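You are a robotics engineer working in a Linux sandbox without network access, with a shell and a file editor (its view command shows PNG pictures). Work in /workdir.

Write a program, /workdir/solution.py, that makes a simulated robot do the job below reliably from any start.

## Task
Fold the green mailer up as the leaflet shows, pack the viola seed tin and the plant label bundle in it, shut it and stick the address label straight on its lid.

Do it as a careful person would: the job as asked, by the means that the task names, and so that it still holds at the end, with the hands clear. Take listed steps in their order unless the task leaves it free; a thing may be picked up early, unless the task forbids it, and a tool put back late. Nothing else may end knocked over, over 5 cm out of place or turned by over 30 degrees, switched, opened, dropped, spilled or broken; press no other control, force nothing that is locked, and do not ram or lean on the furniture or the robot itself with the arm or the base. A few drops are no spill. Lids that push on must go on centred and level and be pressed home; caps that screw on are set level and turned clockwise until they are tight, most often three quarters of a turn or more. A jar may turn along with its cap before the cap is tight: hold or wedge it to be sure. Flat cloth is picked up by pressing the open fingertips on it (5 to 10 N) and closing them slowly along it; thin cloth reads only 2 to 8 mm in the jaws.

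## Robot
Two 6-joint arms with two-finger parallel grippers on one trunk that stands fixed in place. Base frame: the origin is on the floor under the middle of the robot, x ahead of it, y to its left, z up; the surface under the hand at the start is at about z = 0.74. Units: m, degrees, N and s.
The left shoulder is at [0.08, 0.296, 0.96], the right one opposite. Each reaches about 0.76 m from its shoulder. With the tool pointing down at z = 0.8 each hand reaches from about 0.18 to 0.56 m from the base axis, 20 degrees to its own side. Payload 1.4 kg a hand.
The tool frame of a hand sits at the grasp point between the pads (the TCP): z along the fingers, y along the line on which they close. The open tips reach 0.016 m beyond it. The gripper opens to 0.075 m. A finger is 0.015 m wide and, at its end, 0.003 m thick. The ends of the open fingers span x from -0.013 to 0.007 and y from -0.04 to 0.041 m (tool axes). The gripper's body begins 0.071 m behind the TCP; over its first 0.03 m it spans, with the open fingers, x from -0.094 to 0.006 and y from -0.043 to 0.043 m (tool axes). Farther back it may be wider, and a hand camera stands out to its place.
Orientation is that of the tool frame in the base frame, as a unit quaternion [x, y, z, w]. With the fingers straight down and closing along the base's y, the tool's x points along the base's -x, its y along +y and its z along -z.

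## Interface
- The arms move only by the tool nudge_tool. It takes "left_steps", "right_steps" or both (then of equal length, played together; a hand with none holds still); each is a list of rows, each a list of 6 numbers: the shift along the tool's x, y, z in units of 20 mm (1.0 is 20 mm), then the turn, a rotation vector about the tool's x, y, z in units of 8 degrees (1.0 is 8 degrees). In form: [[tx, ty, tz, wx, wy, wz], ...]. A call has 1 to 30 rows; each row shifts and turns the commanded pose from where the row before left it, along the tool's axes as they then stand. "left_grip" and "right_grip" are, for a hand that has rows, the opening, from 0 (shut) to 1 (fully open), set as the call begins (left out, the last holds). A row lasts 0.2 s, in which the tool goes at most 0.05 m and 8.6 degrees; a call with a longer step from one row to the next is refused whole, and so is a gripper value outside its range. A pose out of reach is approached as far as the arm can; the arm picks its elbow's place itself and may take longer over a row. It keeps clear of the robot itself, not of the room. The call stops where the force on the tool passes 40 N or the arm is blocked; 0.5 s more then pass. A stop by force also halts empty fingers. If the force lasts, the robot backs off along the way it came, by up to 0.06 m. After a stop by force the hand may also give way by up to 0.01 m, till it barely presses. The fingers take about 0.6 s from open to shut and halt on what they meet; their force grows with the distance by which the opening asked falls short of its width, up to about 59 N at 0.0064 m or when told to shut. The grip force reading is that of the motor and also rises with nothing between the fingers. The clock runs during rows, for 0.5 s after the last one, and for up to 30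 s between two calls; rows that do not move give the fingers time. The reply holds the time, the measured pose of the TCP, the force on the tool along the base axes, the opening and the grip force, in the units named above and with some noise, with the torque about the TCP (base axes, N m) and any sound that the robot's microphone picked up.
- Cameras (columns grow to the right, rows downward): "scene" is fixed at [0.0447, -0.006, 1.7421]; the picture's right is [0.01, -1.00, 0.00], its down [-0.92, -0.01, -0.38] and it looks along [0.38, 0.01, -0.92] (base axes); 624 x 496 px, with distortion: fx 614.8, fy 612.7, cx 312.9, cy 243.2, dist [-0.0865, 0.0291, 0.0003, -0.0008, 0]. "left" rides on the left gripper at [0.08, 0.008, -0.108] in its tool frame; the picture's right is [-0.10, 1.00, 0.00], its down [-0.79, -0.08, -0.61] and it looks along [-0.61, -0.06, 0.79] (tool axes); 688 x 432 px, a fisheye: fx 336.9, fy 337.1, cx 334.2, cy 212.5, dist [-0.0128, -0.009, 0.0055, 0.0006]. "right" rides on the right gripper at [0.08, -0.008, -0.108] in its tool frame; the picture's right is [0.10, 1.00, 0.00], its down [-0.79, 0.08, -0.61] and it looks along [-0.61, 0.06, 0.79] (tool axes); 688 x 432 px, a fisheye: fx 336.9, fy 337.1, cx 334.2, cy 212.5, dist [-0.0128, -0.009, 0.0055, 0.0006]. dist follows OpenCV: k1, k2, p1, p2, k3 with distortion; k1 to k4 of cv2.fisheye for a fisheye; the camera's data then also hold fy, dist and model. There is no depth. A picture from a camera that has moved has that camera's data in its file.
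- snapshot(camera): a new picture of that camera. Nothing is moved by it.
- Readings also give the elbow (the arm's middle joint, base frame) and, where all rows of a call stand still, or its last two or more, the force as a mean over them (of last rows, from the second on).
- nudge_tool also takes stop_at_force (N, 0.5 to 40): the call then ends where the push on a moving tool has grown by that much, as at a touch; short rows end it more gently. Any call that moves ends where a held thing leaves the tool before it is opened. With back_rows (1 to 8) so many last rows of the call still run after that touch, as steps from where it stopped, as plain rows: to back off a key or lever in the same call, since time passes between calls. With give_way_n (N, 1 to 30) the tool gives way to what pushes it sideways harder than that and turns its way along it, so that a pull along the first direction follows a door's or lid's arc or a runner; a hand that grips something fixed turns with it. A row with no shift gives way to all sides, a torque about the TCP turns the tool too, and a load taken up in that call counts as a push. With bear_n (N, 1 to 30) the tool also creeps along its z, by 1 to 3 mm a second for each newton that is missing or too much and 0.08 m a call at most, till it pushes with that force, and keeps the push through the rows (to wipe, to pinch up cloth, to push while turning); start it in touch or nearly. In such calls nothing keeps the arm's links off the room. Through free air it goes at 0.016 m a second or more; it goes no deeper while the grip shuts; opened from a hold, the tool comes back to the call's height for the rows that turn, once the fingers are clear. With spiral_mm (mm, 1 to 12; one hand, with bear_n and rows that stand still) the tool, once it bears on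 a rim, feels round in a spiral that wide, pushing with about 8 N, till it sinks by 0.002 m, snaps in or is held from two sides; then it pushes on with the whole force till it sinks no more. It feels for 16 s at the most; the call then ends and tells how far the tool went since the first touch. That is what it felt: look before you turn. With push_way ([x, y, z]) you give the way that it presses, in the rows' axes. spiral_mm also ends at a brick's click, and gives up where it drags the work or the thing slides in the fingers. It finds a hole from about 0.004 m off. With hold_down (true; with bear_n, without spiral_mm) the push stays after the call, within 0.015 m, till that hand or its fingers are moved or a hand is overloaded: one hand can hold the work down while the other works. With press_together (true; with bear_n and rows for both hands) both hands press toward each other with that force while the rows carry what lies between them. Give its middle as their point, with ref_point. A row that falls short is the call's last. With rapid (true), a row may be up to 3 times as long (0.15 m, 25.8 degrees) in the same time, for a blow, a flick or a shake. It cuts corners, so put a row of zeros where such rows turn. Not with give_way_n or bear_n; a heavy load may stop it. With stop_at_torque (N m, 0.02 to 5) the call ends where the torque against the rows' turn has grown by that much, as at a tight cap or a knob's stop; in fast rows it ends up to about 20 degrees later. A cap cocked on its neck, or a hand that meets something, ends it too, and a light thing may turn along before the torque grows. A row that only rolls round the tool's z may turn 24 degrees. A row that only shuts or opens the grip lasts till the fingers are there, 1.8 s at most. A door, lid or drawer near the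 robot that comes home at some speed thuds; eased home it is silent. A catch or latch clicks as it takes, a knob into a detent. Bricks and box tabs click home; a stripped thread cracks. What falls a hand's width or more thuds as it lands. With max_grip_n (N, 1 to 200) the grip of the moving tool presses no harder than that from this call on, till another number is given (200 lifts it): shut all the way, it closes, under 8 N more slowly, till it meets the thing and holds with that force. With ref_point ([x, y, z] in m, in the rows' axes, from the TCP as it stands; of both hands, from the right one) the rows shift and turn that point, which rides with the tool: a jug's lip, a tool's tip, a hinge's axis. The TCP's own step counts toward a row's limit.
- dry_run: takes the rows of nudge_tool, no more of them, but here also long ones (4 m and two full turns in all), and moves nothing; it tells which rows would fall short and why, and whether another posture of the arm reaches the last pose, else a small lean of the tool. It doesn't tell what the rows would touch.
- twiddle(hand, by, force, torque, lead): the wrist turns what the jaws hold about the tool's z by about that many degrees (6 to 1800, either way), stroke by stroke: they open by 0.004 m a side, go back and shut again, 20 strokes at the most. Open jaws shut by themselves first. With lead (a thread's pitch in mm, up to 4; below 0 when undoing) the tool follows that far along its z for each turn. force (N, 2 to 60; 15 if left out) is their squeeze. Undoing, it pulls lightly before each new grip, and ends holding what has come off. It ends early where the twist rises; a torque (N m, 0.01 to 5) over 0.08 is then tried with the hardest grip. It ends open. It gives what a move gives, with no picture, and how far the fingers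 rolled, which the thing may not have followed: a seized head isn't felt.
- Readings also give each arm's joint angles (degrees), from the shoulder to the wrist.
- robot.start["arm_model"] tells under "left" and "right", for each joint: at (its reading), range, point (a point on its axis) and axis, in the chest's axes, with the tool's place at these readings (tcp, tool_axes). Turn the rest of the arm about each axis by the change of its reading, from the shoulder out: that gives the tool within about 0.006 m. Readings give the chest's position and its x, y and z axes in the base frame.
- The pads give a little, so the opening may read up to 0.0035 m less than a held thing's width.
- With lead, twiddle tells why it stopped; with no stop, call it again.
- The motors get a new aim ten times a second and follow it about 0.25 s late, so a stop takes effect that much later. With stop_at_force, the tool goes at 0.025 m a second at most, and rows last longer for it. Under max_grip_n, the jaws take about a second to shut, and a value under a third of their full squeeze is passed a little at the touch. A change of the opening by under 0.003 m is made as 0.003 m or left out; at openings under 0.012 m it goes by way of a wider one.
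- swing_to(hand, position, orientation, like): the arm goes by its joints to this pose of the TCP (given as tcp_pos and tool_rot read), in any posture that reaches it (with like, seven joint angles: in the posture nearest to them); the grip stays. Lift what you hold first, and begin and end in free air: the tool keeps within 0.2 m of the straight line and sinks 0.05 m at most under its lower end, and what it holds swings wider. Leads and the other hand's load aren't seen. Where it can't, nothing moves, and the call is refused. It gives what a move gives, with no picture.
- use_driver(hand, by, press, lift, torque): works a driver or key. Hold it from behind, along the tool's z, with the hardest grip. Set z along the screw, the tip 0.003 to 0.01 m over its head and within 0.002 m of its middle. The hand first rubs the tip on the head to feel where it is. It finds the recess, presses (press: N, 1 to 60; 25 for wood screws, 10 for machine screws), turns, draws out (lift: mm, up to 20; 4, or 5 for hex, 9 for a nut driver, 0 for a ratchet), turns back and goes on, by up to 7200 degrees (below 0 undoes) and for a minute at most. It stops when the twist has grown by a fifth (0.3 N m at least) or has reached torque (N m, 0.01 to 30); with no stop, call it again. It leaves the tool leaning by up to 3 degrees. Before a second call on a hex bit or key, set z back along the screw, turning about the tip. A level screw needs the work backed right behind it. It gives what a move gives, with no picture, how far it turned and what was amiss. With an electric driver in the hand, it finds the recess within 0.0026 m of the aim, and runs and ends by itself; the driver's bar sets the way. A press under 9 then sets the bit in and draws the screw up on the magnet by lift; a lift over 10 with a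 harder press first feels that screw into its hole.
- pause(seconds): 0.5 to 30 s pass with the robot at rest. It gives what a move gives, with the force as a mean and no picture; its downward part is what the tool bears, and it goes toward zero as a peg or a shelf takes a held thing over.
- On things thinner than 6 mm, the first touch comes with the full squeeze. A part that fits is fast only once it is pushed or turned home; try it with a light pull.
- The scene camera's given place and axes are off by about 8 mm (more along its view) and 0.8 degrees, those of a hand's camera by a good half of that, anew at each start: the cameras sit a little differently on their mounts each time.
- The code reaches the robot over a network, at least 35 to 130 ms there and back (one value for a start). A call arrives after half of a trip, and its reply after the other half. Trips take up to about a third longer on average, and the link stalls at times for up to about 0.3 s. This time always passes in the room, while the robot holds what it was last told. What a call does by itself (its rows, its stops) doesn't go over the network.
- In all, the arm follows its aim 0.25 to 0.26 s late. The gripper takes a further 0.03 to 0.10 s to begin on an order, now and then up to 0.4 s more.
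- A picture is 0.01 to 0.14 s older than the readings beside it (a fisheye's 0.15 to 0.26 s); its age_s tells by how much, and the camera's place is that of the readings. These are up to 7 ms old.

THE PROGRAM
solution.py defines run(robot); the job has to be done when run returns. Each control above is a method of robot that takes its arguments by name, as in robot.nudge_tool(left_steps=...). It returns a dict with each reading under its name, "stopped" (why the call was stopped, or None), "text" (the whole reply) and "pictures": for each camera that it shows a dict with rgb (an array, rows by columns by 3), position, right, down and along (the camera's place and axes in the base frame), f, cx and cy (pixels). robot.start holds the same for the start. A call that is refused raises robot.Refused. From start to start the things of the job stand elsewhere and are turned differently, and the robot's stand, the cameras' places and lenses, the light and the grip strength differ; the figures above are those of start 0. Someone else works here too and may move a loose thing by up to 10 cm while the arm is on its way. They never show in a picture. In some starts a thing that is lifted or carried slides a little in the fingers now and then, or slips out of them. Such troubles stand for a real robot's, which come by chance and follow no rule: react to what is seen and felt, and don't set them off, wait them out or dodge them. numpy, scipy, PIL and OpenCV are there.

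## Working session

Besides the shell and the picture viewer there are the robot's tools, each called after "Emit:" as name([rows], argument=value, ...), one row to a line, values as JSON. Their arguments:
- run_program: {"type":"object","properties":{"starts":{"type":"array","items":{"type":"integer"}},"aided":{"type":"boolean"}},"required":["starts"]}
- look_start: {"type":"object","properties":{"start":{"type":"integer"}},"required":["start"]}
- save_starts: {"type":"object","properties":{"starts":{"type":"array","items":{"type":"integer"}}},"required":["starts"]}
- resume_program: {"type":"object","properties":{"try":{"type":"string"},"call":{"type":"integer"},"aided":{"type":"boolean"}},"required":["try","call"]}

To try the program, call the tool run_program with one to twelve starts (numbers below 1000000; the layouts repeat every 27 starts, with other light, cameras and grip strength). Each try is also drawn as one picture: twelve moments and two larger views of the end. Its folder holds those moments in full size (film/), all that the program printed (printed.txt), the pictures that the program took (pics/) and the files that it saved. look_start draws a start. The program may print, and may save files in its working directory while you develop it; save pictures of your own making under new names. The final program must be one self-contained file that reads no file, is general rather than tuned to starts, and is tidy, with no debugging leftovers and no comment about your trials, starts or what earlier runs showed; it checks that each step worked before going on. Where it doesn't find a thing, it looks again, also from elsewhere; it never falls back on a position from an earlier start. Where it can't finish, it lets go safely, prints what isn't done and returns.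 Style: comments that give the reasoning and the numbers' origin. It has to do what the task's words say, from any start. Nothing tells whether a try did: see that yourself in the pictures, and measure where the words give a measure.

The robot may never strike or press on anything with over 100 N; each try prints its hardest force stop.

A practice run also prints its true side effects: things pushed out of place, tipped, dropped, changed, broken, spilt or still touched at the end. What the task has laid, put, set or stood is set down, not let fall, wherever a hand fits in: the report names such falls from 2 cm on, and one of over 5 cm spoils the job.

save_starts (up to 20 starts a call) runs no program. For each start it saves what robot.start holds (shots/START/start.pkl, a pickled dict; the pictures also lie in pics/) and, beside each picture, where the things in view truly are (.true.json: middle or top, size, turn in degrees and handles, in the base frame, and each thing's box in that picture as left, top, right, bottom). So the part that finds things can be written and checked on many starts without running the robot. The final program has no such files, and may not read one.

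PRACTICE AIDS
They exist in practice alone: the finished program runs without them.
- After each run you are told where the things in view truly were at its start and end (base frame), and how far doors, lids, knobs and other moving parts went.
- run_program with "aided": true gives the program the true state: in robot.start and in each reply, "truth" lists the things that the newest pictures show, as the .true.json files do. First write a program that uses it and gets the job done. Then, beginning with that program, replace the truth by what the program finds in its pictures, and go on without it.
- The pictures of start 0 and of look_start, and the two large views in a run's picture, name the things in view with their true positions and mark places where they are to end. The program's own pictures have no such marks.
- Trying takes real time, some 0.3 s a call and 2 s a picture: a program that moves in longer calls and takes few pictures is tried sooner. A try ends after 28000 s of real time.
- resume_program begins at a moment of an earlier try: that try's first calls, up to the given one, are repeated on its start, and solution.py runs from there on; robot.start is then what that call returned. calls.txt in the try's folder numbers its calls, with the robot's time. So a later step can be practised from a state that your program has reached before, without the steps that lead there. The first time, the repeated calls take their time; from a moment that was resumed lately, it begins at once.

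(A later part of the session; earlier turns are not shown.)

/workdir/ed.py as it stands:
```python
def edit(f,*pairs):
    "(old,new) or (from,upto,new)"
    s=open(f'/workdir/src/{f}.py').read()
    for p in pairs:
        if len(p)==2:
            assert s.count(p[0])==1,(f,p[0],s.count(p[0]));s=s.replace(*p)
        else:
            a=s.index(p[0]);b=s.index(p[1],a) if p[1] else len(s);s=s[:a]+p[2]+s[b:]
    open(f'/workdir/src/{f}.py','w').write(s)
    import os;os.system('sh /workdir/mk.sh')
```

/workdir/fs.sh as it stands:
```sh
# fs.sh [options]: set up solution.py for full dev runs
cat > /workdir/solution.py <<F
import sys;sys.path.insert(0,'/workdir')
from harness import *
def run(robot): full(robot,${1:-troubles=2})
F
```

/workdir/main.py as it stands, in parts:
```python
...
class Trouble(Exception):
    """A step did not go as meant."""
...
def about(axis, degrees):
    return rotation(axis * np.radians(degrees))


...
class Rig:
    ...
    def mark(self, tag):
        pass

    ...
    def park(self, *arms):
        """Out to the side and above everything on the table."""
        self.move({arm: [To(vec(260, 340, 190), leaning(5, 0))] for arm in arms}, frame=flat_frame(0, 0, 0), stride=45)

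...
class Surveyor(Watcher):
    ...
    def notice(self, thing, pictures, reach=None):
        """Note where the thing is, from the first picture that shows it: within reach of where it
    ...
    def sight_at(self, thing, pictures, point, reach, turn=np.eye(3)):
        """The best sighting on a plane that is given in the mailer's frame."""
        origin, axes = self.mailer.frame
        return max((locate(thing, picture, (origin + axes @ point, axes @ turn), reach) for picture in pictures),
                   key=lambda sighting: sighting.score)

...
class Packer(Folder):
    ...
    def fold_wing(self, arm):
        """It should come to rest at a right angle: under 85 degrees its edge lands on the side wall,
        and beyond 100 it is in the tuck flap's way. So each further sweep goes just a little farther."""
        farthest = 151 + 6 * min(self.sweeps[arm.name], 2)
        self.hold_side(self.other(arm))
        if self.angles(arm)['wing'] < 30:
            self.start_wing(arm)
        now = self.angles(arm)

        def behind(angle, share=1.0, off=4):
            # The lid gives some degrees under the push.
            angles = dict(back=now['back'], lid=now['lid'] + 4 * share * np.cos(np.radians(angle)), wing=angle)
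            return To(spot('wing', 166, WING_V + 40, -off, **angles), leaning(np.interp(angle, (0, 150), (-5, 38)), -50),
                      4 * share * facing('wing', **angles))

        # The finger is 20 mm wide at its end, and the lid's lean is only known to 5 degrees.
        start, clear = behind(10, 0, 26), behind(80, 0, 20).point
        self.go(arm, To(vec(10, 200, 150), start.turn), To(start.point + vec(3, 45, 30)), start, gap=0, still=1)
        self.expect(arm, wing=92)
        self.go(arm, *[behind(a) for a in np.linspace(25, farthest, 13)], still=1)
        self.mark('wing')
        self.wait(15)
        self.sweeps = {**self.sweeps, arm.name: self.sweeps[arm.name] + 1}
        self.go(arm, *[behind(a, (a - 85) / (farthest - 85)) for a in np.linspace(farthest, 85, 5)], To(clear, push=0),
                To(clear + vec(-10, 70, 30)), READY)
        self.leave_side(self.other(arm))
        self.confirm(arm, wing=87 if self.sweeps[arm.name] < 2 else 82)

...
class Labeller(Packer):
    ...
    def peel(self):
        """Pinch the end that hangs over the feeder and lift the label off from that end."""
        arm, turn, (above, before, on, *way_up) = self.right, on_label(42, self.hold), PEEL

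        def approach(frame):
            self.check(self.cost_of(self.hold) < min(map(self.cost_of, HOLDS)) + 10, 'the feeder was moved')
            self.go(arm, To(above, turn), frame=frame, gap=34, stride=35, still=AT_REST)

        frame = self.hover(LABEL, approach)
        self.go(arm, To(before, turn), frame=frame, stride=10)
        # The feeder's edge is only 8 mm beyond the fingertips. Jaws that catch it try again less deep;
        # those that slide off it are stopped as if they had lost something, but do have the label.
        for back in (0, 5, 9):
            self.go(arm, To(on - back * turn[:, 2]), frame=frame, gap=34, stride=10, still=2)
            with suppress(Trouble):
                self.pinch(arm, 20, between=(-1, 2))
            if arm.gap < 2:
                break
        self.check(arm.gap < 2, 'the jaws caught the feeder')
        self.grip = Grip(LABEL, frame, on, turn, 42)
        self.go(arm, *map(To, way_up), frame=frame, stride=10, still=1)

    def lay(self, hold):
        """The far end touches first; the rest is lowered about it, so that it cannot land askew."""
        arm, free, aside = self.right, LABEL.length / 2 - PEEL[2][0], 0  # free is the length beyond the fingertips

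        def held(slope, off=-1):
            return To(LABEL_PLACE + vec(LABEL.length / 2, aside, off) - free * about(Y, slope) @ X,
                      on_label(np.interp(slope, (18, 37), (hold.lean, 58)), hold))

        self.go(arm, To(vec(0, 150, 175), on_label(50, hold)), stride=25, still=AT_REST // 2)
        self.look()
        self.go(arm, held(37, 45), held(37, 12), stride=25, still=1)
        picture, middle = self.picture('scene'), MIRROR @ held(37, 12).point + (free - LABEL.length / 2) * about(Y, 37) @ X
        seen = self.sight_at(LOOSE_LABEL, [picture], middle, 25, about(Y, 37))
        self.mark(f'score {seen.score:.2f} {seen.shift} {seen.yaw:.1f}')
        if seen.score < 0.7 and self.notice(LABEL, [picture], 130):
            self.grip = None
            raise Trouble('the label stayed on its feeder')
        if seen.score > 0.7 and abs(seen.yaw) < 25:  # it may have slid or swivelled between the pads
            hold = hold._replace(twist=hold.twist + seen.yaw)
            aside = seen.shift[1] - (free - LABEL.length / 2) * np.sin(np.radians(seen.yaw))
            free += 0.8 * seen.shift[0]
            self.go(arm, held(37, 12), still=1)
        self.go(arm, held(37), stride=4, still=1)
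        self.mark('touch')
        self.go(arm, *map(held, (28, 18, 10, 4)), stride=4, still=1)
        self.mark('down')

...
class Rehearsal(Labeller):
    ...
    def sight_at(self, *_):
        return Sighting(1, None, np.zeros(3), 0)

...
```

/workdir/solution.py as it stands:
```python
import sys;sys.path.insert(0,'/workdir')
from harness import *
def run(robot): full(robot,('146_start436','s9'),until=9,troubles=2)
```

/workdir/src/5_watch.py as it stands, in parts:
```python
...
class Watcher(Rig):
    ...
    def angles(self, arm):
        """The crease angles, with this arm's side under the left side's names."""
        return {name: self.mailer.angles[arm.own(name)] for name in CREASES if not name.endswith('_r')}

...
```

```bash
cd /workdir; python - <<'E'
from ed import edit
edit('9_label',('''        self.go(arm, *map(To, way_up), frame=frame, stride=10, still=1)
''','''        # Under a limit the jaws may halt on the paper's own spring, so they now get their full squeeze.
        self.go(arm, To(rows=2), *map(To, way_up), frame=frame, stride=10, gap=0, still=1)

    def sight_in_jaws(self, middle, slope):
        """From the scene camera, and once more with the left arm out of its way if that is unclear."""
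        for _ in range(2):
            picture = self.picture('scene')
            seen = self.sight_at(LOOSE_LABEL, [picture], middle, 25, about(Y, slope))
            self.mark(f'score {seen.score:.2f} {seen.shift} {seen.yaw:.1f}')
            if seen.score > 0.7 and abs(seen.yaw) < 25:
                return seen
            if self.notice(LABEL, [picture], 130):
                self.grip = None
                raise Trouble('the label stayed on its feeder')
            self.park(self.left)
        return None
'''),
('''        picture, middle = self.picture('scene'), MIRROR @ held(37, 12).point + (free - LABEL.length / 2) * about(Y, 37) @ X
        seen = self.sight_at(LOOSE_LABEL, [picture], middle, 25, about(Y, 37))
        self.mark(f'score {seen.score:.2f} {seen.shift} {seen.yaw:.1f}')
        if seen.score < 0.7 and self.notice(LABEL, [picture], 130):
            self.grip = None
            raise Trouble('the label stayed on its feeder')
        if seen.score > 0.7 and abs(seen.yaw) < 25:  # it may have slid or swivelled between the pads
''','''        middle = MIRROR @ held(37, 12).point + (free - LABEL.length / 2) * about(Y, 37) @ X
        if seen := self.sight_in_jaws(middle, 37):  # it may have slid or swivelled between the pads
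'''))
edit('8_pack',('''        and beyond 100 it is in the tuck flap's way. So each further sweep goes just a little farther."""
        farthest = 151 + 6 * min(self.sweeps[arm.name], 2)
''','''        and beyond 100 it is in the tuck flap's way. So each further sweep goes just a little farther,
        unless the last one left it so low that the finger must have missed."""
        farthest = 151 + 6 * np.clip(self.sweeps[arm.name] - (self.angles(arm)['wing'] < 75), 0, 2)
'''))
E
sh fs.sh troubles=4; cat solution.py; cat src/5_watch.py | sed -n '/^class Watcher/,$p'
```

```text
import sys;sys.path.insert(0,'/workdir')
from harness import *
def run(robot): full(robot,troubles=4)
class Watcher(Rig):
    """Keeps the mailer's pose and crease angles up to date."""

    def __init__(self, robot):
        super().__init__(robot)
        self.locked = set()  # creases that can no longer move, or no longer be seen
        self.expected = {}  # creases worked on since the last look, and where they should be now

    def angles(self, arm):
        """The crease angles, with this arm's side under the left side's names."""
        return {name: self.mailer.angles[arm.own(name)] for name in CREASES if not name.endswith('_r')}

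    def lock(self, arm, **angles):
        angles = {arm.own(name): angle for name, angle in angles.items()}
        self.mailer = self.mailer.with_angles(**angles)
        self.locked = self.locked | set(angles)

    def expect(self, arm, **angles):
        self.expected = {**self.expected, **{arm.own(name): angle for name, angle in angles.items()}}

    def look(self, *more, unsure=False):
        """Refit the mailer to new pictures. An arm that pushes bends unread, so its camera is left out."""
        cameras = ['scene'] + [arm.name for arm in self.arms if not arm.push.any()]
        self.pictures = [*map(self.picture, cameras), *more]
        self.mailer, self.expected = self.track(self.pictures, self.expected, unsure), {}

    def confirm(self, arm, *more, **least):
        """Look, and make sure that these creases are folded at least so far."""
        self.look(*more)
        for name, angle in least.items():
            self.check(self.angles(arm)[name] >= angle, f'the crease {arm.own(name)} is at {self.angles(arm)[name]:.0f} degrees')

    def track(self, pictures, expected, unsure):
        mailer = refit(self.mailer, pictures, expected, self.locked, unsure)
        if explained(mailer, pictures) < 0.7:  # it may have been moved: up to 10 cm, and turned
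            poses = self.mailer.pose + grid(*[np.arange(-132, 133, 12)] * 2, np.arange(-36, 37, 6))
            moved = Mailer(search_pose(self.mailer.with_angles(**expected), pictures, poses)[0].pose, self.mailer.angles)
            mailer = min(mailer, refit(moved, pictures, expected, self.locked), key=lambda m: misfit(m, pictures, 4))
        return mailer
```

Emit:
run_program(starts=[434,441,442,443,444,445,446,447,448,456], aided=true)

```text
start 434: the program ran to its end; ended at 1309 s after 630 calls; force stops 0; side effects: none; picture: runs/149_start434/film.png
truly, at the start (base frame, m): green mailer middle [0.365, -0.032, 0.741], turned -77.0 degrees; viola seed tin middle [0.429, 0.368, 0.748], turned -160.0 degrees; green mailer inside top [0.369, -0.031, 0.743], turned -77.0 degrees; plant label bundle middle [0.458, 0.235, 0.748], turned 170.0 degrees; address label middle [0.461, -0.363, 0.815], turned -71.0 degrees; green mailer left inner wall middle [0.321, 0.154, 0.741], turned to 0.0 degrees (shut 90.0, open 0.0); green mailer left wall top middle [0.329, 0.122, 0.741], turned to 0.0 degrees (shut 90.0, open 0.0); green mailer left outer wall middle [0.337, 0.089, 0.741], turned to -0.0 degrees (shut 90.0, open 0.0); green mailer left back ear middle [0.42, 0.097, 0.741], turned to 0.0 degrees (shut 90.0, open 0.0); green mailer left front ear middle [0.259, 0.059, 0.741], turned to -0.0 degrees (shut 90.0, open 0.0); green mailer left lid wing middle [0.503, 0.108, 0.741], turned to 0.0 degrees (shut 90.0, open 0.0); green mailer front wall middle [0.284, -0.051, 0.741], turned to 0.0 degrees (shut 90.0, open 0.0); green mailer right front ear middle [0.311, -0.161, 0.741], turned to -0.0 degrees (shut 90.0, open 0.0);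 green mailer back wall middle [0.447, -0.013, 0.741], turned to -0.0 degrees (shut 90.0, open 0.0); green mailer right outer wall middle [0.394, -0.153, 0.741], turned to -0.0 degrees (shut 90.0, open 0.0); green mailer right wall top middle [0.401, -0.186, 0.741], turned to 0.0 degrees (shut 90.0, open 0.0)
truly, at the end (base frame, m): address label middle [0.403, -0.017, 0.802], turned -86.0 degrees; green mailer right wall top middle [0.409, -0.091, 0.802], turned to 91.9 degrees (shut 90.0, open 0.0); green mailer left wall top middle [0.397, 0.089, 0.803], turned to 84.0 degrees (shut 90.0, open 0.0); green mailer right outer wall middle [0.409, -0.094, 0.772], turned to 89.6 degrees (shut 90.0, open 0.0); green mailer right lid wing middle [0.409, -0.083, 0.778], turned to 89.0 degrees (shut 90.0, open 0.0); green mailer right inner wall middle [0.408, -0.087, 0.772], turned to 87.4 degrees (shut 90.0, open 0.0); green mailer left outer wall middle [0.396, 0.093, 0.772], turned to 89.6 degrees (shut 90.0, open 0.0); green mailer left inner wall middle [0.397, 0.086, 0.773], turned to 95.3 degrees (shut 90.0, open 0.0); green mailer left lid wing middle [0.398, 0.082, 0.778], turned to 89.0 degrees (shut 90.0, open 0.0); label feeder middle [0.499, -0.35, 0.777], turned -71.0 degrees; green mailer lid middle [0.403, -0.001, 0.8], turned to 91.4 degrees (shut 90.0, open 0.0); green mailer front wall middle [0.349, -0.004, 0.772], turned to 89.3 degrees (shut 90.0, open 0.0); green mailer back wall middle [0.455, 0.003, 0.772], turned to 91.1 degrees (shut 90.0, open 0.0); pink blotter middle [0.323, 0.535, 0.751], turned -91.0 degrees; cover card middle [0.408, 0.535, 0.751], turned -89.0 degrees; batten rest middle [0.456, 0.535, 0.744], turned -90.0 degrees
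truly, parts that move: green mailer left inner wall turns from 90 (shut) to 0 (open) degrees: 0 at the start, -0.1 to 110.5 on the way, 95.3 at the end; green mailer left wall top turns from 90 (shut) to 0 (open) degrees: 0 at the start, -0.2 to 95.6 on the way, 84 at the end; green mailer left outer wall turns from 90 (shut) to 0 (open) degrees: -0 at the start, -6.8 to 90.6 on the way, 89.6 at the end; green mailer left back ear turns from 90 (shut) to 0 (open) degrees: 0 at the start, -27.8 to 161 on the way, 89.5 at the end; green mailer left front ear turns from 90 (shut) to 0 (open) degrees: -0 at the start, -32.8 to 161.7 on the way, 89.5 at the end; green mailer left lid wing turns from 90 (shut) to 0 (open) degrees: 0 at the start, -32.5 to 156 on the way, 89 at the end; green mailer front wall turns from 90 (shut) to 0 (open) degrees: 0 at the start, 0 to 145.2 on the way, 89.3 at the end; green mailer right front ear turns from 90 (shut) to 0 (open) degrees: -0 at the start, -24.5 to 158.3 on the way, 89.5 at the end
The mailer is folded, packed, shut and labelled.

start 441: the program ran to its end; ended at 1384 s after 869 calls; force stops 0; side effects: none; picture: runs/149_start441/film.png
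truly, at the start (base frame, m): green mailer middle [0.314, -0.061, 0.741], turned -63.0 degrees; viola seed tin middle [0.262, 0.291, 0.748], turned 75.0 degrees; green mailer inside top [0.318, -0.059, 0.743], turned -63.0 degrees; plant label bundle middle [0.44, 0.319, 0.748], turned -145.0 degrees; address label middle [0.47, -0.329, 0.815], turned -111.0 degrees; green mailer front wall middle [0.24, -0.099, 0.741], turned to 0.0 degrees (shut 90.0, open 0.0); green mailer right front ear middle [0.292, -0.2, 0.741], turned to -0.0 degrees (shut 90.0, open 0.0); green mailer right outer wall middle [0.371, -0.172, 0.741], turned to -0.0 degrees (shut 90.0, open 0.0); green mailer right wall top middle [0.386, -0.202, 0.741], turned to 0.0 degrees (shut 90.0, open 0.0); green mailer right back ear middle [0.439, -0.125, 0.741], turned to 0.0 degrees (shut 90.0, open 0.0); green mailer back wall middle [0.39, -0.023, 0.741], turned to -0.0 degrees (shut 90.0, open 0.0); green mailer right inner wall middle [0.401, -0.232, 0.741], turned to 0.0 degrees (shut 90.0, open 0.0); green mailer left inner wall middle [0.228, 0.109, 0.741], turned to 0.0 degrees (shut 90.0, open 0.0); green mailer left front ear middle [0.189, 0.003, 0.741], turned to -0.0 degrees (shut 90.0, open 0.0); green mailer left back ear middle [0.337, 0.077, 0.741], turned to 0.0 degrees (shut 90.0, open 0.0); green mailer left wall top middle [0.243, 0.08, 0.741], turned to 0.0 degrees (shut 90.0, open 0.0)
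truly, at the end (base frame, m): green mailer middle [0.314, -0.061, 0.741], turned -63.0 degrees; viola seed tin middle [0.262, 0.291, 0.748], turned 75.0 degrees; green mailer inside top [0.318, -0.059, 0.743], turned -63.0 degrees; plant label bundle middle [0.44, 0.319, 0.748], turned -145.0 degrees; address label middle [0.47, -0.329, 0.815], turned -111.0 degrees; green mailer right front ear middle [0.292, -0.2, 0.741], turned to -0.0 degrees (shut 90.0, open 0.0); green mailer right inner wall middle [0.401, -0.232, 0.741], turned to 0.0 degrees (shut 90.0, open 0.0); green mailer right wall top middle [0.386, -0.202, 0.741], turned to 0.0 degrees (shut 90.0, open 0.0); pink blotter middle [0.223, 0.535, 0.751], turned -91.0 degrees; cover card middle [0.308, 0.535, 0.751], turned -89.0 degrees; green mailer right outer wall middle [0.371, -0.172, 0.741], turned to -0.0 degrees (shut 90.0, open 0.0); batten rest middle [0.356, 0.535, 0.744], turned -90.0 degrees; label feeder middle [0.507, -0.344, 0.777], turned -111.0 degrees; blue blotter middle [0.393, 0.535, 0.751], turned -89.0 degrees; green mailer left inner wall middle [0.228, 0.109, 0.741], turned to 0.0 degrees (shut 90.0, open 0.0); green mailer front wall middle [0.24, -0.099, 0.741], turned to 0.0 degrees (shut 90.0, open 0.0)
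truly, parts that move: green mailer front wall turns from 90 (shut) to 0 (open) degrees: 0 at the start, 0 to 0 on the way, 0 at the end; green mailer right front ear turns from 90 (shut) to 0 (open) degrees: -0 at the start, -0 to -0 on the way, -0 at the end; green mailer right outer wall turns from 90 (shut) to 0 (open) degrees: -0 at the start, -0 to -0 on the way, -0 at the end; green mailer right wall top turns from 90 (shut) to 0 (open) degrees: 0 at the start, 0 to 0 on the way, 0 at the end; green mailer right back ear turns from 90 (shut) to 0 (open) degrees: 0 at the start, 0 to 0 on the way, 0 at the end; green mailer back wall turns from 90 (shut) to 0 (open) degrees: -0 at the start, -0 to -0 on the way, -0 at the end; green mailer right inner wall turns from 90 (shut) to 0 (open) degrees: 0 at the start, 0 to 0 on the way, 0 at the end; green mailer left inner wall turns from 90 (shut) to 0 (open) degrees: 0 at the start, 0 to 0 on the way, 0 at the end
173 While trying to find everything: the arms could not be calibrated on the blank.
347 While trying to find everything: the arms could not be calibrated on the blank.
521 While trying to find everything: the arms could not be calibrated on the blank.
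695 While trying to find everything: the arms could not be calibrated on the blank.
869 While trying to find everything: the arms could not be calibrated on the blank.

start 442: the program ran to its end; ended at 1259 s after 645 calls; force stops 1, the hardest at 40 N; side effects: none; picture: runs/149_start442/film.png
truly, at the start (base frame, m): green mailer middle [0.406, 0.1, 0.741], turned -77.0 degrees; viola seed tin middle [0.427, 0.393, 0.748], turned 10.0 degrees; green mailer inside top [0.41, 0.101, 0.743], turned -77.0 degrees; plant label bundle middle [0.592, 0.329, 0.748], turned -180.0 degrees; address label middle [0.574, -0.272, 0.815], turned -106.0 degrees; green mailer left front ear middle [0.3, 0.193, 0.741], turned to -0.0 degrees (shut 90.0, open 0.0); green mailer left outer wall middle [0.379, 0.221, 0.741], turned to -0.0 degrees (shut 90.0, open 0.0); green mailer left wall top middle [0.371, 0.254, 0.741], turned to 0.0 degrees (shut 90.0, open 0.0); green mailer left inner wall middle [0.364, 0.286, 0.741], turned to 0.0 degrees (shut 90.0, open 0.0); green mailer right front ear middle [0.35, -0.029, 0.741], turned to -0.0 degrees (shut 90.0, open 0.0); green mailer front wall middle [0.324, 0.082, 0.741], turned to -0.0 degrees (shut 90.0, open 0.0); green mailer left back ear middle [0.462, 0.229, 0.741], turned to 0.0 degrees (shut 90.0, open 0.0); green mailer right outer wall middle [0.433, -0.021, 0.741], turned to -0.0 degrees (shut 90.0, open 0.0); green mailer right wall top middle [0.44, -0.054, 0.741], turned to 0.0 degrees (shut 90.0, open 0.0); green mailer right inner wall middle [0.447, -0.087, 0.741], turned to 0.0 degrees (shut 90.0, open 0.0); green mailer back wall middle [0.488, 0.118, 0.741], turned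 to -0.0 degrees (shut 90.0, open 0.0)
truly, at the end (base frame, m): green mailer middle [0.418, -0.005, 0.741], turned -90.0 degrees; address label middle [0.421, -0.027, 0.802], turned -90.0 degrees; green mailer right wall top middle [0.418, -0.095, 0.803], turned to 87.6 degrees (shut 90.0, open 0.0); green mailer left wall top middle [0.418, 0.085, 0.803], turned to 83.7 degrees (shut 90.0, open 0.0); green mailer right outer wall middle [0.418, -0.099, 0.772], turned to 89.5 degrees (shut 90.0, open 0.0); green mailer left outer wall middle [0.418, 0.088, 0.772], turned to 89.6 degrees (shut 90.0, open 0.0); green mailer right inner wall middle [0.418, -0.092, 0.773], turned to 91.7 degrees (shut 90.0, open 0.0); green mailer right lid wing middle [0.419, -0.087, 0.778], turned to 91.7 degrees (shut 90.0, open 0.0); green mailer left inner wall middle [0.418, 0.081, 0.773], turned to 95.6 degrees (shut 90.0, open 0.0); green mailer left lid wing middle [0.419, 0.077, 0.778], turned to 89.0 degrees (shut 90.0, open 0.0); green mailer lid middle [0.418, -0.005, 0.8], turned to 91.5 degrees (shut 90.0, open 0.0); green mailer front wall middle [0.364, -0.005, 0.772], turned to 89.4 degrees (shut 90.0, open 0.0); green mailer back wall middle [0.471, -0.005, 0.772], turned to 91.1 degrees (shut 90.0, open 0.0); label feeder middle [0.613, -0.283, 0.777], turned -106.0 degrees
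truly, parts that move: green mailer left front ear turns from 90 (shut) to 0 (open) degrees: -0 at the start, -32.9 to 164.1 on the way, 89.5 at the end; green mailer left outer wall turns from 90 (shut) to 0 (open) degrees: -0 at the start, -7.5 to 90.6 on the way, 89.6 at the end; green mailer left wall top turns from 90 (shut) to 0 (open) degrees: 0 at the start, -0.1 to 98.9 on the way, 83.7 at the end; green mailer left inner wall turns from 90 (shut) to 0 (open) degrees: 0 at the start, -0.1 to 106.7 on the way, 95.6 at the end; green mailer right front ear turns from 90 (shut) to 0 (open) degrees: -0 at the start, -30.7 to 161.8 on the way, 89.5 at the end; green mailer front wall turns from 90 (shut) to 0 (open) degrees: -0 at the start, -0.1 to 147.6 on the way, 89.4 at the end; green mailer left back ear turns from 90 (shut) to 0 (open) degrees: 0 at the start, -26.6 to 165.3 on the way, 89.5 at the end; green mailer right outer wall turns from 90 (shut) to 0 (open) degrees: -0 at the start, -0.1 to 90.6 on the way, 89.5 at the end
The mailer is folded, packed, shut and labelled.

start 443: the program ran to its end; ended at 1306 s after 650 calls; force stops 0; side effects: none; picture: runs/149_start443/film.png
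truly, at the start (base frame, m): green mailer middle [0.43, -0.149, 0.741], turned -75.0 degrees; viola seed tin middle [0.385, 0.247, 0.748], turned -30.0 degrees; green mailer inside top [0.434, -0.148, 0.743], turned -75.0 degrees; plant label bundle middle [0.567, 0.11, 0.748], turned 60.0 degrees; address label middle [0.605, -0.357, 0.815], turned -64.0 degrees; green mailer left inner wall middle [0.38, 0.035, 0.741], turned to 0.0 degrees (shut 90.0, open 0.0); green mailer left wall top middle [0.388, 0.003, 0.741], turned to 0.0 degrees (shut 90.0, open 0.0); green mailer front wall middle [0.35, -0.171, 0.741], turned to 0.0 degrees (shut 90.0, open 0.0); green mailer right front ear middle [0.381, -0.28, 0.741], turned to -0.0 degrees (shut 90.0, open 0.0); green mailer left outer wall middle [0.397, -0.029, 0.741], turned to -0.0 degrees (shut 90.0, open 0.0); green mailer left front ear middle [0.321, -0.061, 0.741], turned to -0.0 degrees (shut 90.0, open 0.0); green mailer right outer wall middle [0.463, -0.268, 0.741], turned to -0.0 degrees (shut 90.0, open 0.0); green mailer left back ear middle [0.48, -0.018, 0.741], turned to 0.0 degrees (shut 90.0, open 0.0); green mailer right wall top middle [0.472, -0.301, 0.741], turned to 0.0 degrees (shut 90.0, open 0.0); green mailer right inner wall middle [0.481, -0.333, 0.741], turned to 0.0 degrees (shut 90.0, open 0.0); green mailer back wall middle [0.512, -0.126, 0.741], turned to -0.0 degrees (shut 90.0, open 0.0)
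truly, at the end (base frame, m): address label middle [0.419, -0.03, 0.802], turned -81.0 degrees; green mailer left wall top middle [0.402, 0.077, 0.803], turned to 81.5 degrees (shut 90.0, open 0.0); green mailer right wall top middle [0.429, -0.101, 0.802], turned to 92.3 degrees (shut 90.0, open 0.0); green mailer left outer wall middle [0.401, 0.081, 0.772], turned to 89.6 degrees (shut 90.0, open 0.0); green mailer right outer wall middle [0.429, -0.104, 0.772], turned to 89.6 degrees (shut 90.0, open 0.0); green mailer left inner wall middle [0.402, 0.074, 0.774], turned to 97.8 degrees (shut 90.0, open 0.0); green mailer left lid wing middle [0.404, 0.07, 0.778], turned to 89.0 degrees (shut 90.0, open 0.0); green mailer right inner wall middle [0.428, -0.097, 0.772], turned to 87.0 degrees (shut 90.0, open 0.0); green mailer right lid wing middle [0.429, -0.092, 0.778], turned to 91.9 degrees (shut 90.0, open 0.0); green mailer lid middle [0.416, -0.012, 0.8], turned to 91.5 degrees (shut 90.0, open 0.0); green mailer front wall middle [0.362, -0.02, 0.772], turned to 89.4 degrees (shut 90.0, open 0.0); green mailer tuck flap middle [0.365, -0.019, 0.771], turned to 88.1 degrees (shut 90.0, open 0.0); green mailer back wall middle [0.468, -0.004, 0.772], turned to 91.1 degrees (shut 90.0, open 0.0); label feeder middle [0.642, -0.339, 0.777], turned -64.0 degrees; pink blotter middle [0.373, 0.435, 0.751], turned -91.0 degrees; cover card middle [0.458, 0.435, 0.751], turned -89.0 degrees
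truly, parts that move: green mailer left inner wall turns from 90 (shut) to 0 (open) degrees: 0 at the start, -0.1 to 109.3 on the way, 97.8 at the end; green mailer left wall top turns from 90 (shut) to 0 (open) degrees: 0 at the start, -0.5 to 91.2 on the way, 81.5 at the end; green mailer front wall turns from 90 (shut) to 0 (open) degrees: 0 at the start, -0.1 to 147.3 on the way, 89.4 at the end; green mailer right front ear turns from 90 (shut) to 0 (open) degrees: -0 at the start, -34.4 to 154.7 on the way, 89.5 at the end; green mailer left outer wall turns from 90 (shut) to 0 (open) degrees: -0 at the start, -0.1 to 90.4 on the way, 89.6 at the end; green mailer left front ear turns from 90 (shut) to 0 (open) degrees: -0 at the start, -29.3 to 161.4 on the way, 89.5 at the end; green mailer right outer wall turns from 90 (shut) to 0 (open) degrees: -0 at the start, -6.3 to 90.5 on the way, 89.6 at the end; green mailer left back ear turns from 90 (shut) to 0 (open) degrees: 0 at the start, -26.6 to 162.7 on the way, 89.5 at the end
The mailer is folded, packed, shut and labelled.

start 444: the program ran to its end; ended at 1286 s after 633 calls; force stops 0; side effects: none; picture: runs/149_start444/film.png
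truly, at the start (base frame, m): green mailer middle [0.37, 0.127, 0.741], turned -58.0 degrees; viola seed tin middle [0.336, 0.412, 0.748], turned 59.0 degrees; green mailer inside top [0.374, 0.129, 0.743], turned -58.0 degrees; plant label bundle middle [0.477, 0.458, 0.748], turned -79.0 degrees; address label middle [0.532, -0.207, 0.815], turned -115.0 degrees; green mailer front wall middle [0.299, 0.083, 0.741], turned to 0.0 degrees (shut 90.0, open 0.0); green mailer right front ear middle [0.359, -0.013, 0.741], turned to -0.0 degrees (shut 90.0, open 0.0); green mailer left inner wall middle [0.27, 0.29, 0.741], turned to 0.0 degrees (shut 90.0, open 0.0); green mailer left wall top middle [0.288, 0.261, 0.741], turned to 0.0 degrees (shut 90.0, open 0.0); green mailer left outer wall middle [0.305, 0.232, 0.741], turned to -0.0 degrees (shut 90.0, open 0.0); green mailer left back ear middle [0.381, 0.267, 0.741], turned to 0.0 degrees (shut 90.0, open 0.0); green mailer right outer wall middle [0.435, 0.021, 0.741], turned to -0.0 degrees (shut 90.0, open 0.0); green mailer left front ear middle [0.241, 0.18, 0.741], turned to -0.0 degrees (shut 90.0, open 0.0); green mailer right wall top middle [0.453, -0.008, 0.741], turned to 0.0 degrees (shut 90.0, open 0.0); green mailer left lid wing middle [0.458, 0.303, 0.741], turned to 0.0 degrees (shut 90.0, open 0.0); green mailer right inner wall middle [0.47, -0.036, 0.741], turned to 0.0 degrees (shut 90.0, open 0.0)
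truly, at the end (base frame, m): address label middle [0.415, -0.026, 0.802], turned -94.0 degrees; green mailer left wall top middle [0.418, 0.083, 0.803], turned to 84.3 degrees (shut 90.0, open 0.0); green mailer right wall top middle [0.406, -0.097, 0.802], turned to 91.0 degrees (shut 90.0, open 0.0); green mailer left outer wall middle [0.418, 0.086, 0.772], turned to 89.6 degrees (shut 90.0, open 0.0); green mailer right outer wall middle [0.406, -0.1, 0.772], turned to 89.6 degrees (shut 90.0, open 0.0); green mailer left inner wall middle [0.417, 0.079, 0.773], turned to 95.0 degrees (shut 90.0, open 0.0); green mailer left lid wing middle [0.418, 0.075, 0.778], turned to 89.1 degrees (shut 90.0, open 0.0); green mailer right lid wing middle [0.408, -0.089, 0.778], turned to 89.0 degrees (shut 90.0, open 0.0); green mailer right inner wall middle [0.406, -0.093, 0.772], turned to 88.4 degrees (shut 90.0, open 0.0); green mailer lid middle [0.412, -0.007, 0.8], turned to 91.4 degrees (shut 90.0, open 0.0); label feeder middle [0.569, -0.224, 0.777], turned -115.0 degrees; green mailer front wall middle [0.358, -0.003, 0.772], turned to 89.3 degrees (shut 90.0, open 0.0); green mailer back wall middle [0.465, -0.01, 0.772], turned to 91.1 degrees (shut 90.0, open 0.0); leaflet middle [0.79, 0.198, 0.873], turned -87.0 degrees
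truly, parts that move: green mailer front wall turns from 90 (shut) to 0 (open) degrees: 0 at the start, -0.1 to 145.1 on the way, 89.3 at the end; green mailer right front ear turns from 90 (shut) to 0 (open) degrees: -0 at the start, -24.3 to 157.5 on the way, 89.5 at the end; green mailer left inner wall turns from 90 (shut) to 0 (open) degrees: 0 at the start, -0.3 to 109.8 on the way, 95 at the end; green mailer left wall top turns from 90 (shut) to 0 (open) degrees: 0 at the start, -0.3 to 97.9 on the way, 84.3 at the end; green mailer left outer wall turns from 90 (shut) to 0 (open) degrees: -0 at the start, -5.7 to 90.4 on the way, 89.6 at the end; green mailer left back ear turns from 90 (shut) to 0 (open) degrees: 0 at the start, -31.2 to 161.6 on the way, 89.5 at the end; green mailer right outer wall turns from 90 (shut) to 0 (open) degrees: -0 at the start, -0.2 to 90.5 on the way, 89.6 at the end; green mailer left front ear turns from 90 (shut) to 0 (open) degrees: -0 at the start, -32.9 to 161.1 on the way, 89.5 at the end
The mailer is folded, packed, shut and labelled.

start 445: the program ran to its end; ended at 1348 s after 700 calls; force stops 0; side effects: none; picture: runs/149_start445/film.png
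truly, at the start (base frame, m): green mailer middle [0.351, 0.188, 0.741], turned -94.0 degrees; viola seed tin middle [0.361, 0.48, 0.748], turned 113.0 degrees; green mailer inside top [0.355, 0.188, 0.743], turned -94.0 degrees; plant label bundle middle [0.606, 0.406, 0.748], turned -110.0 degrees; address label middle [0.612, -0.243, 0.815], turned -65.0 degrees; green mailer left front ear middle [0.278, 0.307, 0.741], turned to -0.0 degrees (shut 90.0, open 0.0); green mailer right inner wall middle [0.337, -0.003, 0.741], turned to 0.0 degrees (shut 90.0, open 0.0); green mailer right wall top middle [0.339, 0.031, 0.741], turned to 0.0 degrees (shut 90.0, open 0.0); green mailer front wall middle [0.268, 0.194, 0.741], turned to -0.0 degrees (shut 90.0, open 0.0); green mailer left outer wall middle [0.361, 0.312, 0.741], turned to -0.0 degrees (shut 90.0, open 0.0); green mailer right front ear middle [0.26, 0.081, 0.741], turned to -0.0 degrees (shut 90.0, open 0.0); green mailer right outer wall middle [0.342, 0.064, 0.741], turned to -0.0 degrees (shut 90.0, open 0.0); green mailer left wall top middle [0.363, 0.345, 0.741], turned to 0.0 degrees (shut 90.0, open 0.0); green mailer left inner wall middle [0.366, 0.379, 0.741], turned to 0.0 degrees (shut 90.0, open 0.0); green mailer left back ear middle [0.442, 0.295, 0.741], turned to 0.0 degrees (shut 90.0, open 0.0); green mailer right back ear middle [0.425, 0.069, 0.741], turned to 0.0 degrees (shut 90.0, open 0.0)
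truly, at the end (base frame, m): address label middle [0.418, -0.016, 0.802], turned -89.0 degrees; green mailer right wall top middle [0.418, -0.086, 0.802], turned to 92.5 degrees (shut 90.0, open 0.0); green mailer left wall top middle [0.417, 0.094, 0.803], turned to 80.7 degrees (shut 90.0, open 0.0); green mailer right outer wall middle [0.418, -0.09, 0.772], turned to 89.6 degrees (shut 90.0, open 0.0); green mailer left outer wall middle [0.417, 0.097, 0.772], turned to 89.6 degrees (shut 90.0, open 0.0); green mailer right inner wall middle [0.418, -0.083, 0.772], turned to 86.8 degrees (shut 90.0, open 0.0); green mailer right lid wing middle [0.419, -0.077, 0.778], turned to 92.2 degrees (shut 90.0, open 0.0); green mailer left inner wall middle [0.417, 0.09, 0.774], turned to 98.6 degrees (shut 90.0, open 0.0); green mailer left lid wing middle [0.418, 0.086, 0.778], turned to 89.1 degrees (shut 90.0, open 0.0); green mailer lid middle [0.418, 0.004, 0.8], turned to 91.4 degrees (shut 90.0, open 0.0); green mailer front wall middle [0.364, 0.004, 0.772], turned to 89.3 degrees (shut 90.0, open 0.0); green mailer back wall middle [0.47, 0.004, 0.772], turned to 91.1 degrees (shut 90.0, open 0.0); label feeder middle [0.648, -0.226, 0.777], turned -65.0 degrees; leaflet middle [0.807, 0.105, 0.873], turned -89.0 degrees; cover card middle [0.408, 0.635, 0.751], turned -89.0 degrees
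truly, parts that move: green mailer left front ear turns from 90 (shut) to 0 (open) degrees: -0 at the start, -30.8 to 159.8 on the way, 89.5 at the end; green mailer right inner wall turns from 90 (shut) to 0 (open) degrees: 0 at the start, -0.1 to 110.8 on the way, 86.8 at the end; green mailer right wall top turns from 90 (shut) to 0 (open) degrees: 0 at the start, 0 to 99.1 on the way, 92.5 at the end; green mailer front wall turns from 90 (shut) to 0 (open) degrees: -0 at the start, -0.1 to 147.6 on the way, 89.3 at the end; green mailer left outer wall turns from 90 (shut) to 0 (open) degrees: -0 at the start, -0.1 to 90.5 on the way, 89.6 at the end; green mailer right front ear turns from 90 (shut) to 0 (open) degrees: -0 at the start, -34.5 to 155.7 on the way, 89.5 at the end; green mailer right outer wall turns from 90 (shut) to 0 (open) degrees: -0 at the start, -5.8 to 90.5 on the way, 89.6 at the end; green mailer left wall top turns from 90 (shut) to 0 (open) degrees: 0 at the start, 0 to 92.4 on the way, 80.7 at the end
400 While trying to pack the seed tin: the viola seed tin is not in the middle of the jaws.
429 While trying to pack the seed tin: the viola seed tin slipped from the jaws.
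The mailer is folded, packed, shut and labelled.

start 446: the program ran to its end; ended at 1269 s after 621 calls; force stops 1, the hardest at 40 N; side effects: none; picture: runs/149_start446/film.png
truly, at the start (base frame, m): green mailer middle [0.411, 0.073, 0.741], turned -65.0 degrees; viola seed tin middle [0.407, 0.384, 0.748], turned 114.0 degrees; green mailer inside top [0.415, 0.075, 0.743], turned -65.0 degrees; plant label bundle middle [0.511, 0.346, 0.748], turned 97.0 degrees; address label middle [0.58, -0.241, 0.815], turned -118.0 degrees; green mailer right front ear middle [0.383, -0.065, 0.741], turned to -0.0 degrees (shut 90.0, open 0.0); green mailer front wall middle [0.335, 0.038, 0.741], turned to 0.0 degrees (shut 90.0, open 0.0); green mailer right outer wall middle [0.463, -0.04, 0.741], turned to -0.0 degrees (shut 90.0, open 0.0); green mailer right wall top middle [0.477, -0.071, 0.741], turned to 0.0 degrees (shut 90.0, open 0.0); green mailer left inner wall middle [0.331, 0.247, 0.741], turned to 0.0 degrees (shut 90.0, open 0.0); green mailer left wall top middle [0.345, 0.216, 0.741], turned to 0.0 degrees (shut 90.0, open 0.0); green mailer right inner wall middle [0.491, -0.101, 0.741], turned to 0.0 degrees (shut 90.0, open 0.0); green mailer left outer wall middle [0.359, 0.186, 0.741], turned to -0.0 degrees (shut 90.0, open 0.0); green mailer left front ear middle [0.289, 0.142, 0.741], turned to -0.0 degrees (shut 90.0, open 0.0); green mailer left back ear middle [0.439, 0.211, 0.741], turned to 0.0 degrees (shut 90.0, open 0.0); green mailer right back ear middle [0.533, 0.004, 0.741], turned to 0.0 degrees (shut 90.0, open 0.0)
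truly, at the end (base frame, m): address label middle [0.371, 0.02, 0.802], turned -85.0 degrees; green mailer left wall top middle [0.362, 0.13, 0.803], turned to 81.2 degrees (shut 90.0, open 0.0); green mailer right wall top middle [0.377, -0.05, 0.802], turned to 92.4 degrees (shut 90.0, open 0.0); green mailer left outer wall middle [0.362, 0.133, 0.772], turned to 89.6 degrees (shut 90.0, open 0.0); green mailer right outer wall middle [0.378, -0.053, 0.772], turned to 89.6 degrees (shut 90.0, open 0.0); green mailer left inner wall middle [0.363, 0.126, 0.774], turned to 98.1 degrees (shut 90.0, open 0.0); green mailer left lid wing middle [0.364, 0.122, 0.778], turned to 89.1 degrees (shut 90.0, open 0.0); green mailer right lid wing middle [0.378, -0.042, 0.778], turned to 89.5 degrees (shut 90.0, open 0.0); green mailer right inner wall middle [0.377, -0.046, 0.772], turned to 86.9 degrees (shut 90.0, open 0.0); green mailer lid middle [0.37, 0.04, 0.8], turned to 91.4 degrees (shut 90.0, open 0.0); green mailer front wall middle [0.316, 0.036, 0.772], turned to 89.3 degrees (shut 90.0, open 0.0); green mailer back wall middle [0.423, 0.044, 0.772], turned to 91.1 degrees (shut 90.0, open 0.0); label feeder middle [0.616, -0.261, 0.777], turned -118.0 degrees; pink blotter middle [0.373, 0.585, 0.751], turned -91.0 degrees; cover card middle [0.458, 0.585, 0.751], turned -89.0 degrees; batten rest middle [0.506, 0.585, 0.744], turned -90.0 degrees
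truly, parts that move: green mailer right front ear turns from 90 (shut) to 0 (open) degrees: -0 at the start, -27.9 to 157.3 on the way, 89.5 at the end; green mailer front wall turns from 90 (shut) to 0 (open) degrees: 0 at the start, -0.3 to 147 on the way, 89.3 at the end; green mailer right outer wall turns from 90 (shut) to 0 (open) degrees: -0 at the start, -0.1 to 90.5 on the way, 89.6 at the end; green mailer right wall top turns from 90 (shut) to 0 (open) degrees: 0 at the start, 0 to 95 on the way, 92.4 at the end; green mailer left inner wall turns from 90 (shut) to 0 (open) degrees: 0 at the start, -0.1 to 111 on the way, 98.1 at the end; green mailer left wall top turns from 90 (shut) to 0 (open) degrees: 0 at the start, -0.1 to 98.9 on the way, 81.2 at the end; green mailer right inner wall turns from 90 (shut) to 0 (open) degrees: 0 at the start, -0.1 to 110.1 on the way, 86.9 at the end; green mailer left outer wall turns from 90 (shut) to 0 (open) degrees: -0 at the start, -6 to 90.5 on the way, 89.6 at the end
The mailer is folded, packed, shut and labelled.

start 447: the program ran to its end; ended at 1369 s after 689 calls; force stops 0; side effects: none; picture: runs/149_start447/film.png
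truly, at the start (base frame, m): green mailer middle [0.365, 0.149, 0.741], turned -111.0 degrees; viola seed tin middle [0.273, 0.47, 0.748], turned -131.0 degrees; green mailer inside top [0.368, 0.147, 0.743], turned -111.0 degrees; plant label bundle middle [0.537, 0.429, 0.748], turned -106.0 degrees; address label middle [0.515, -0.128, 0.815], turned -94.0 degrees; green mailer left front ear middle [0.328, 0.284, 0.741], turned to -0.0 degrees (shut 90.0, open 0.0); green mailer left wall top middle [0.421, 0.296, 0.741], turned to 0.0 degrees (shut 90.0, open 0.0); green mailer left inner wall middle [0.433, 0.327, 0.741], turned to 0.0 degrees (shut 90.0, open 0.0); green mailer left outer wall middle [0.409, 0.265, 0.741], turned to -0.0 degrees (shut 90.0, open 0.0); green mailer front wall middle [0.286, 0.179, 0.741], turned to 0.0 degrees (shut 90.0, open 0.0); green mailer left back ear middle [0.482, 0.225, 0.741], turned to 0.0 degrees (shut 90.0, open 0.0); label feeder middle [0.556, -0.131, 0.777], turned -94.0 degrees; green mailer right inner wall middle [0.296, -0.03, 0.741], turned to 0.0 degrees (shut 90.0, open 0.0); pink blotter middle [0.273, 0.635, 0.751], turned -91.0 degrees; green mailer back wall middle [0.443, 0.119, 0.741], turned to -0.0 degrees (shut 90.0, open 0.0); cover card middle [0.358, 0.635, 0.751], turned -89.0 degrees
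truly, at the end (base frame, m): address label middle [0.369, 0.033, 0.802], turned -85.0 degrees; green mailer left wall top middle [0.36, 0.143, 0.803], turned to 82.6 degrees (shut 90.0, open 0.0); green mailer right wall top middle [0.375, -0.037, 0.803], turned to 76.5 degrees (shut 90.0, open 0.0); green mailer left outer wall middle [0.36, 0.146, 0.772], turned to 89.6 degrees (shut 90.0, open 0.0); green mailer right outer wall middle [0.376, -0.04, 0.772], turned to 89.7 degrees (shut 90.0, open 0.0); green mailer left inner wall middle [0.36, 0.139, 0.773], turned to 96.7 degrees (shut 90.0, open 0.0); green mailer left lid wing middle [0.362, 0.135, 0.778], turned to 89.1 degrees (shut 90.0, open 0.0); green mailer right inner wall middle [0.375, -0.033, 0.774], turned to 102.7 degrees (shut 90.0, open 0.0); green mailer lid middle [0.368, 0.053, 0.8], turned to 91.4 degrees (shut 90.0, open 0.0); label feeder middle [0.556, -0.131, 0.777], turned -94.0 degrees; green mailer front wall middle [0.314, 0.048, 0.772], turned to 89.3 degrees (shut 90.0, open 0.0); green mailer back wall middle [0.42, 0.057, 0.772], turned to 91.1 degrees (shut 90.0, open 0.0); cover card middle [0.358, 0.635, 0.751], turned -89.0 degrees; pink blotter middle [0.273, 0.635, 0.751], turned -91.0 degrees; batten rest middle [0.406, 0.635, 0.744], turned -90.0 degrees; blue blotter middle [0.443, 0.635, 0.751], turned -89.0 degrees
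truly, parts that move: green mailer left front ear turns from 90 (shut) to 0 (open) degrees: -0 at the start, -34.3 to 158.4 on the way, 89.5 at the end; green mailer left wall top turns from 90 (shut) to 0 (open) degrees: 0 at the start, -0.2 to 98.9 on the way, 82.6 at the end; green mailer left inner wall turns from 90 (shut) to 0 (open) degrees: 0 at the start, -0.1 to 107.9 on the way, 96.7 at the end; green mailer left outer wall turns from 90 (shut) to 0 (open) degrees: -0 at the start, -5.5 to 90.5 on the way, 89.6 at the end; green mailer front wall turns from 90 (shut) to 0 (open) degrees: 0 at the start, 0 to 147.7 on the way, 89.3 at the end; green mailer left back ear turns from 90 (shut) to 0 (open) degrees: 0 at the start, -27.8 to 163.4 on the way, 89.5 at the end; green mailer right inner wall turns from 90 (shut) to 0 (open) degrees: 0 at the start, -0.1 to 112.1 on the way, 102.7 at the end; green mailer back wall turns from 90 (shut) to 0 (open) degrees: -0 at the start, -0.1 to 91.3 on the way, 91.1 at the end
The mailer is folded, packed, shut and labelled.

start 448: the program ran to its end; ended at 1389 s after 686 calls; force stops 0; side effects: none; picture: runs/149_start448/film.png
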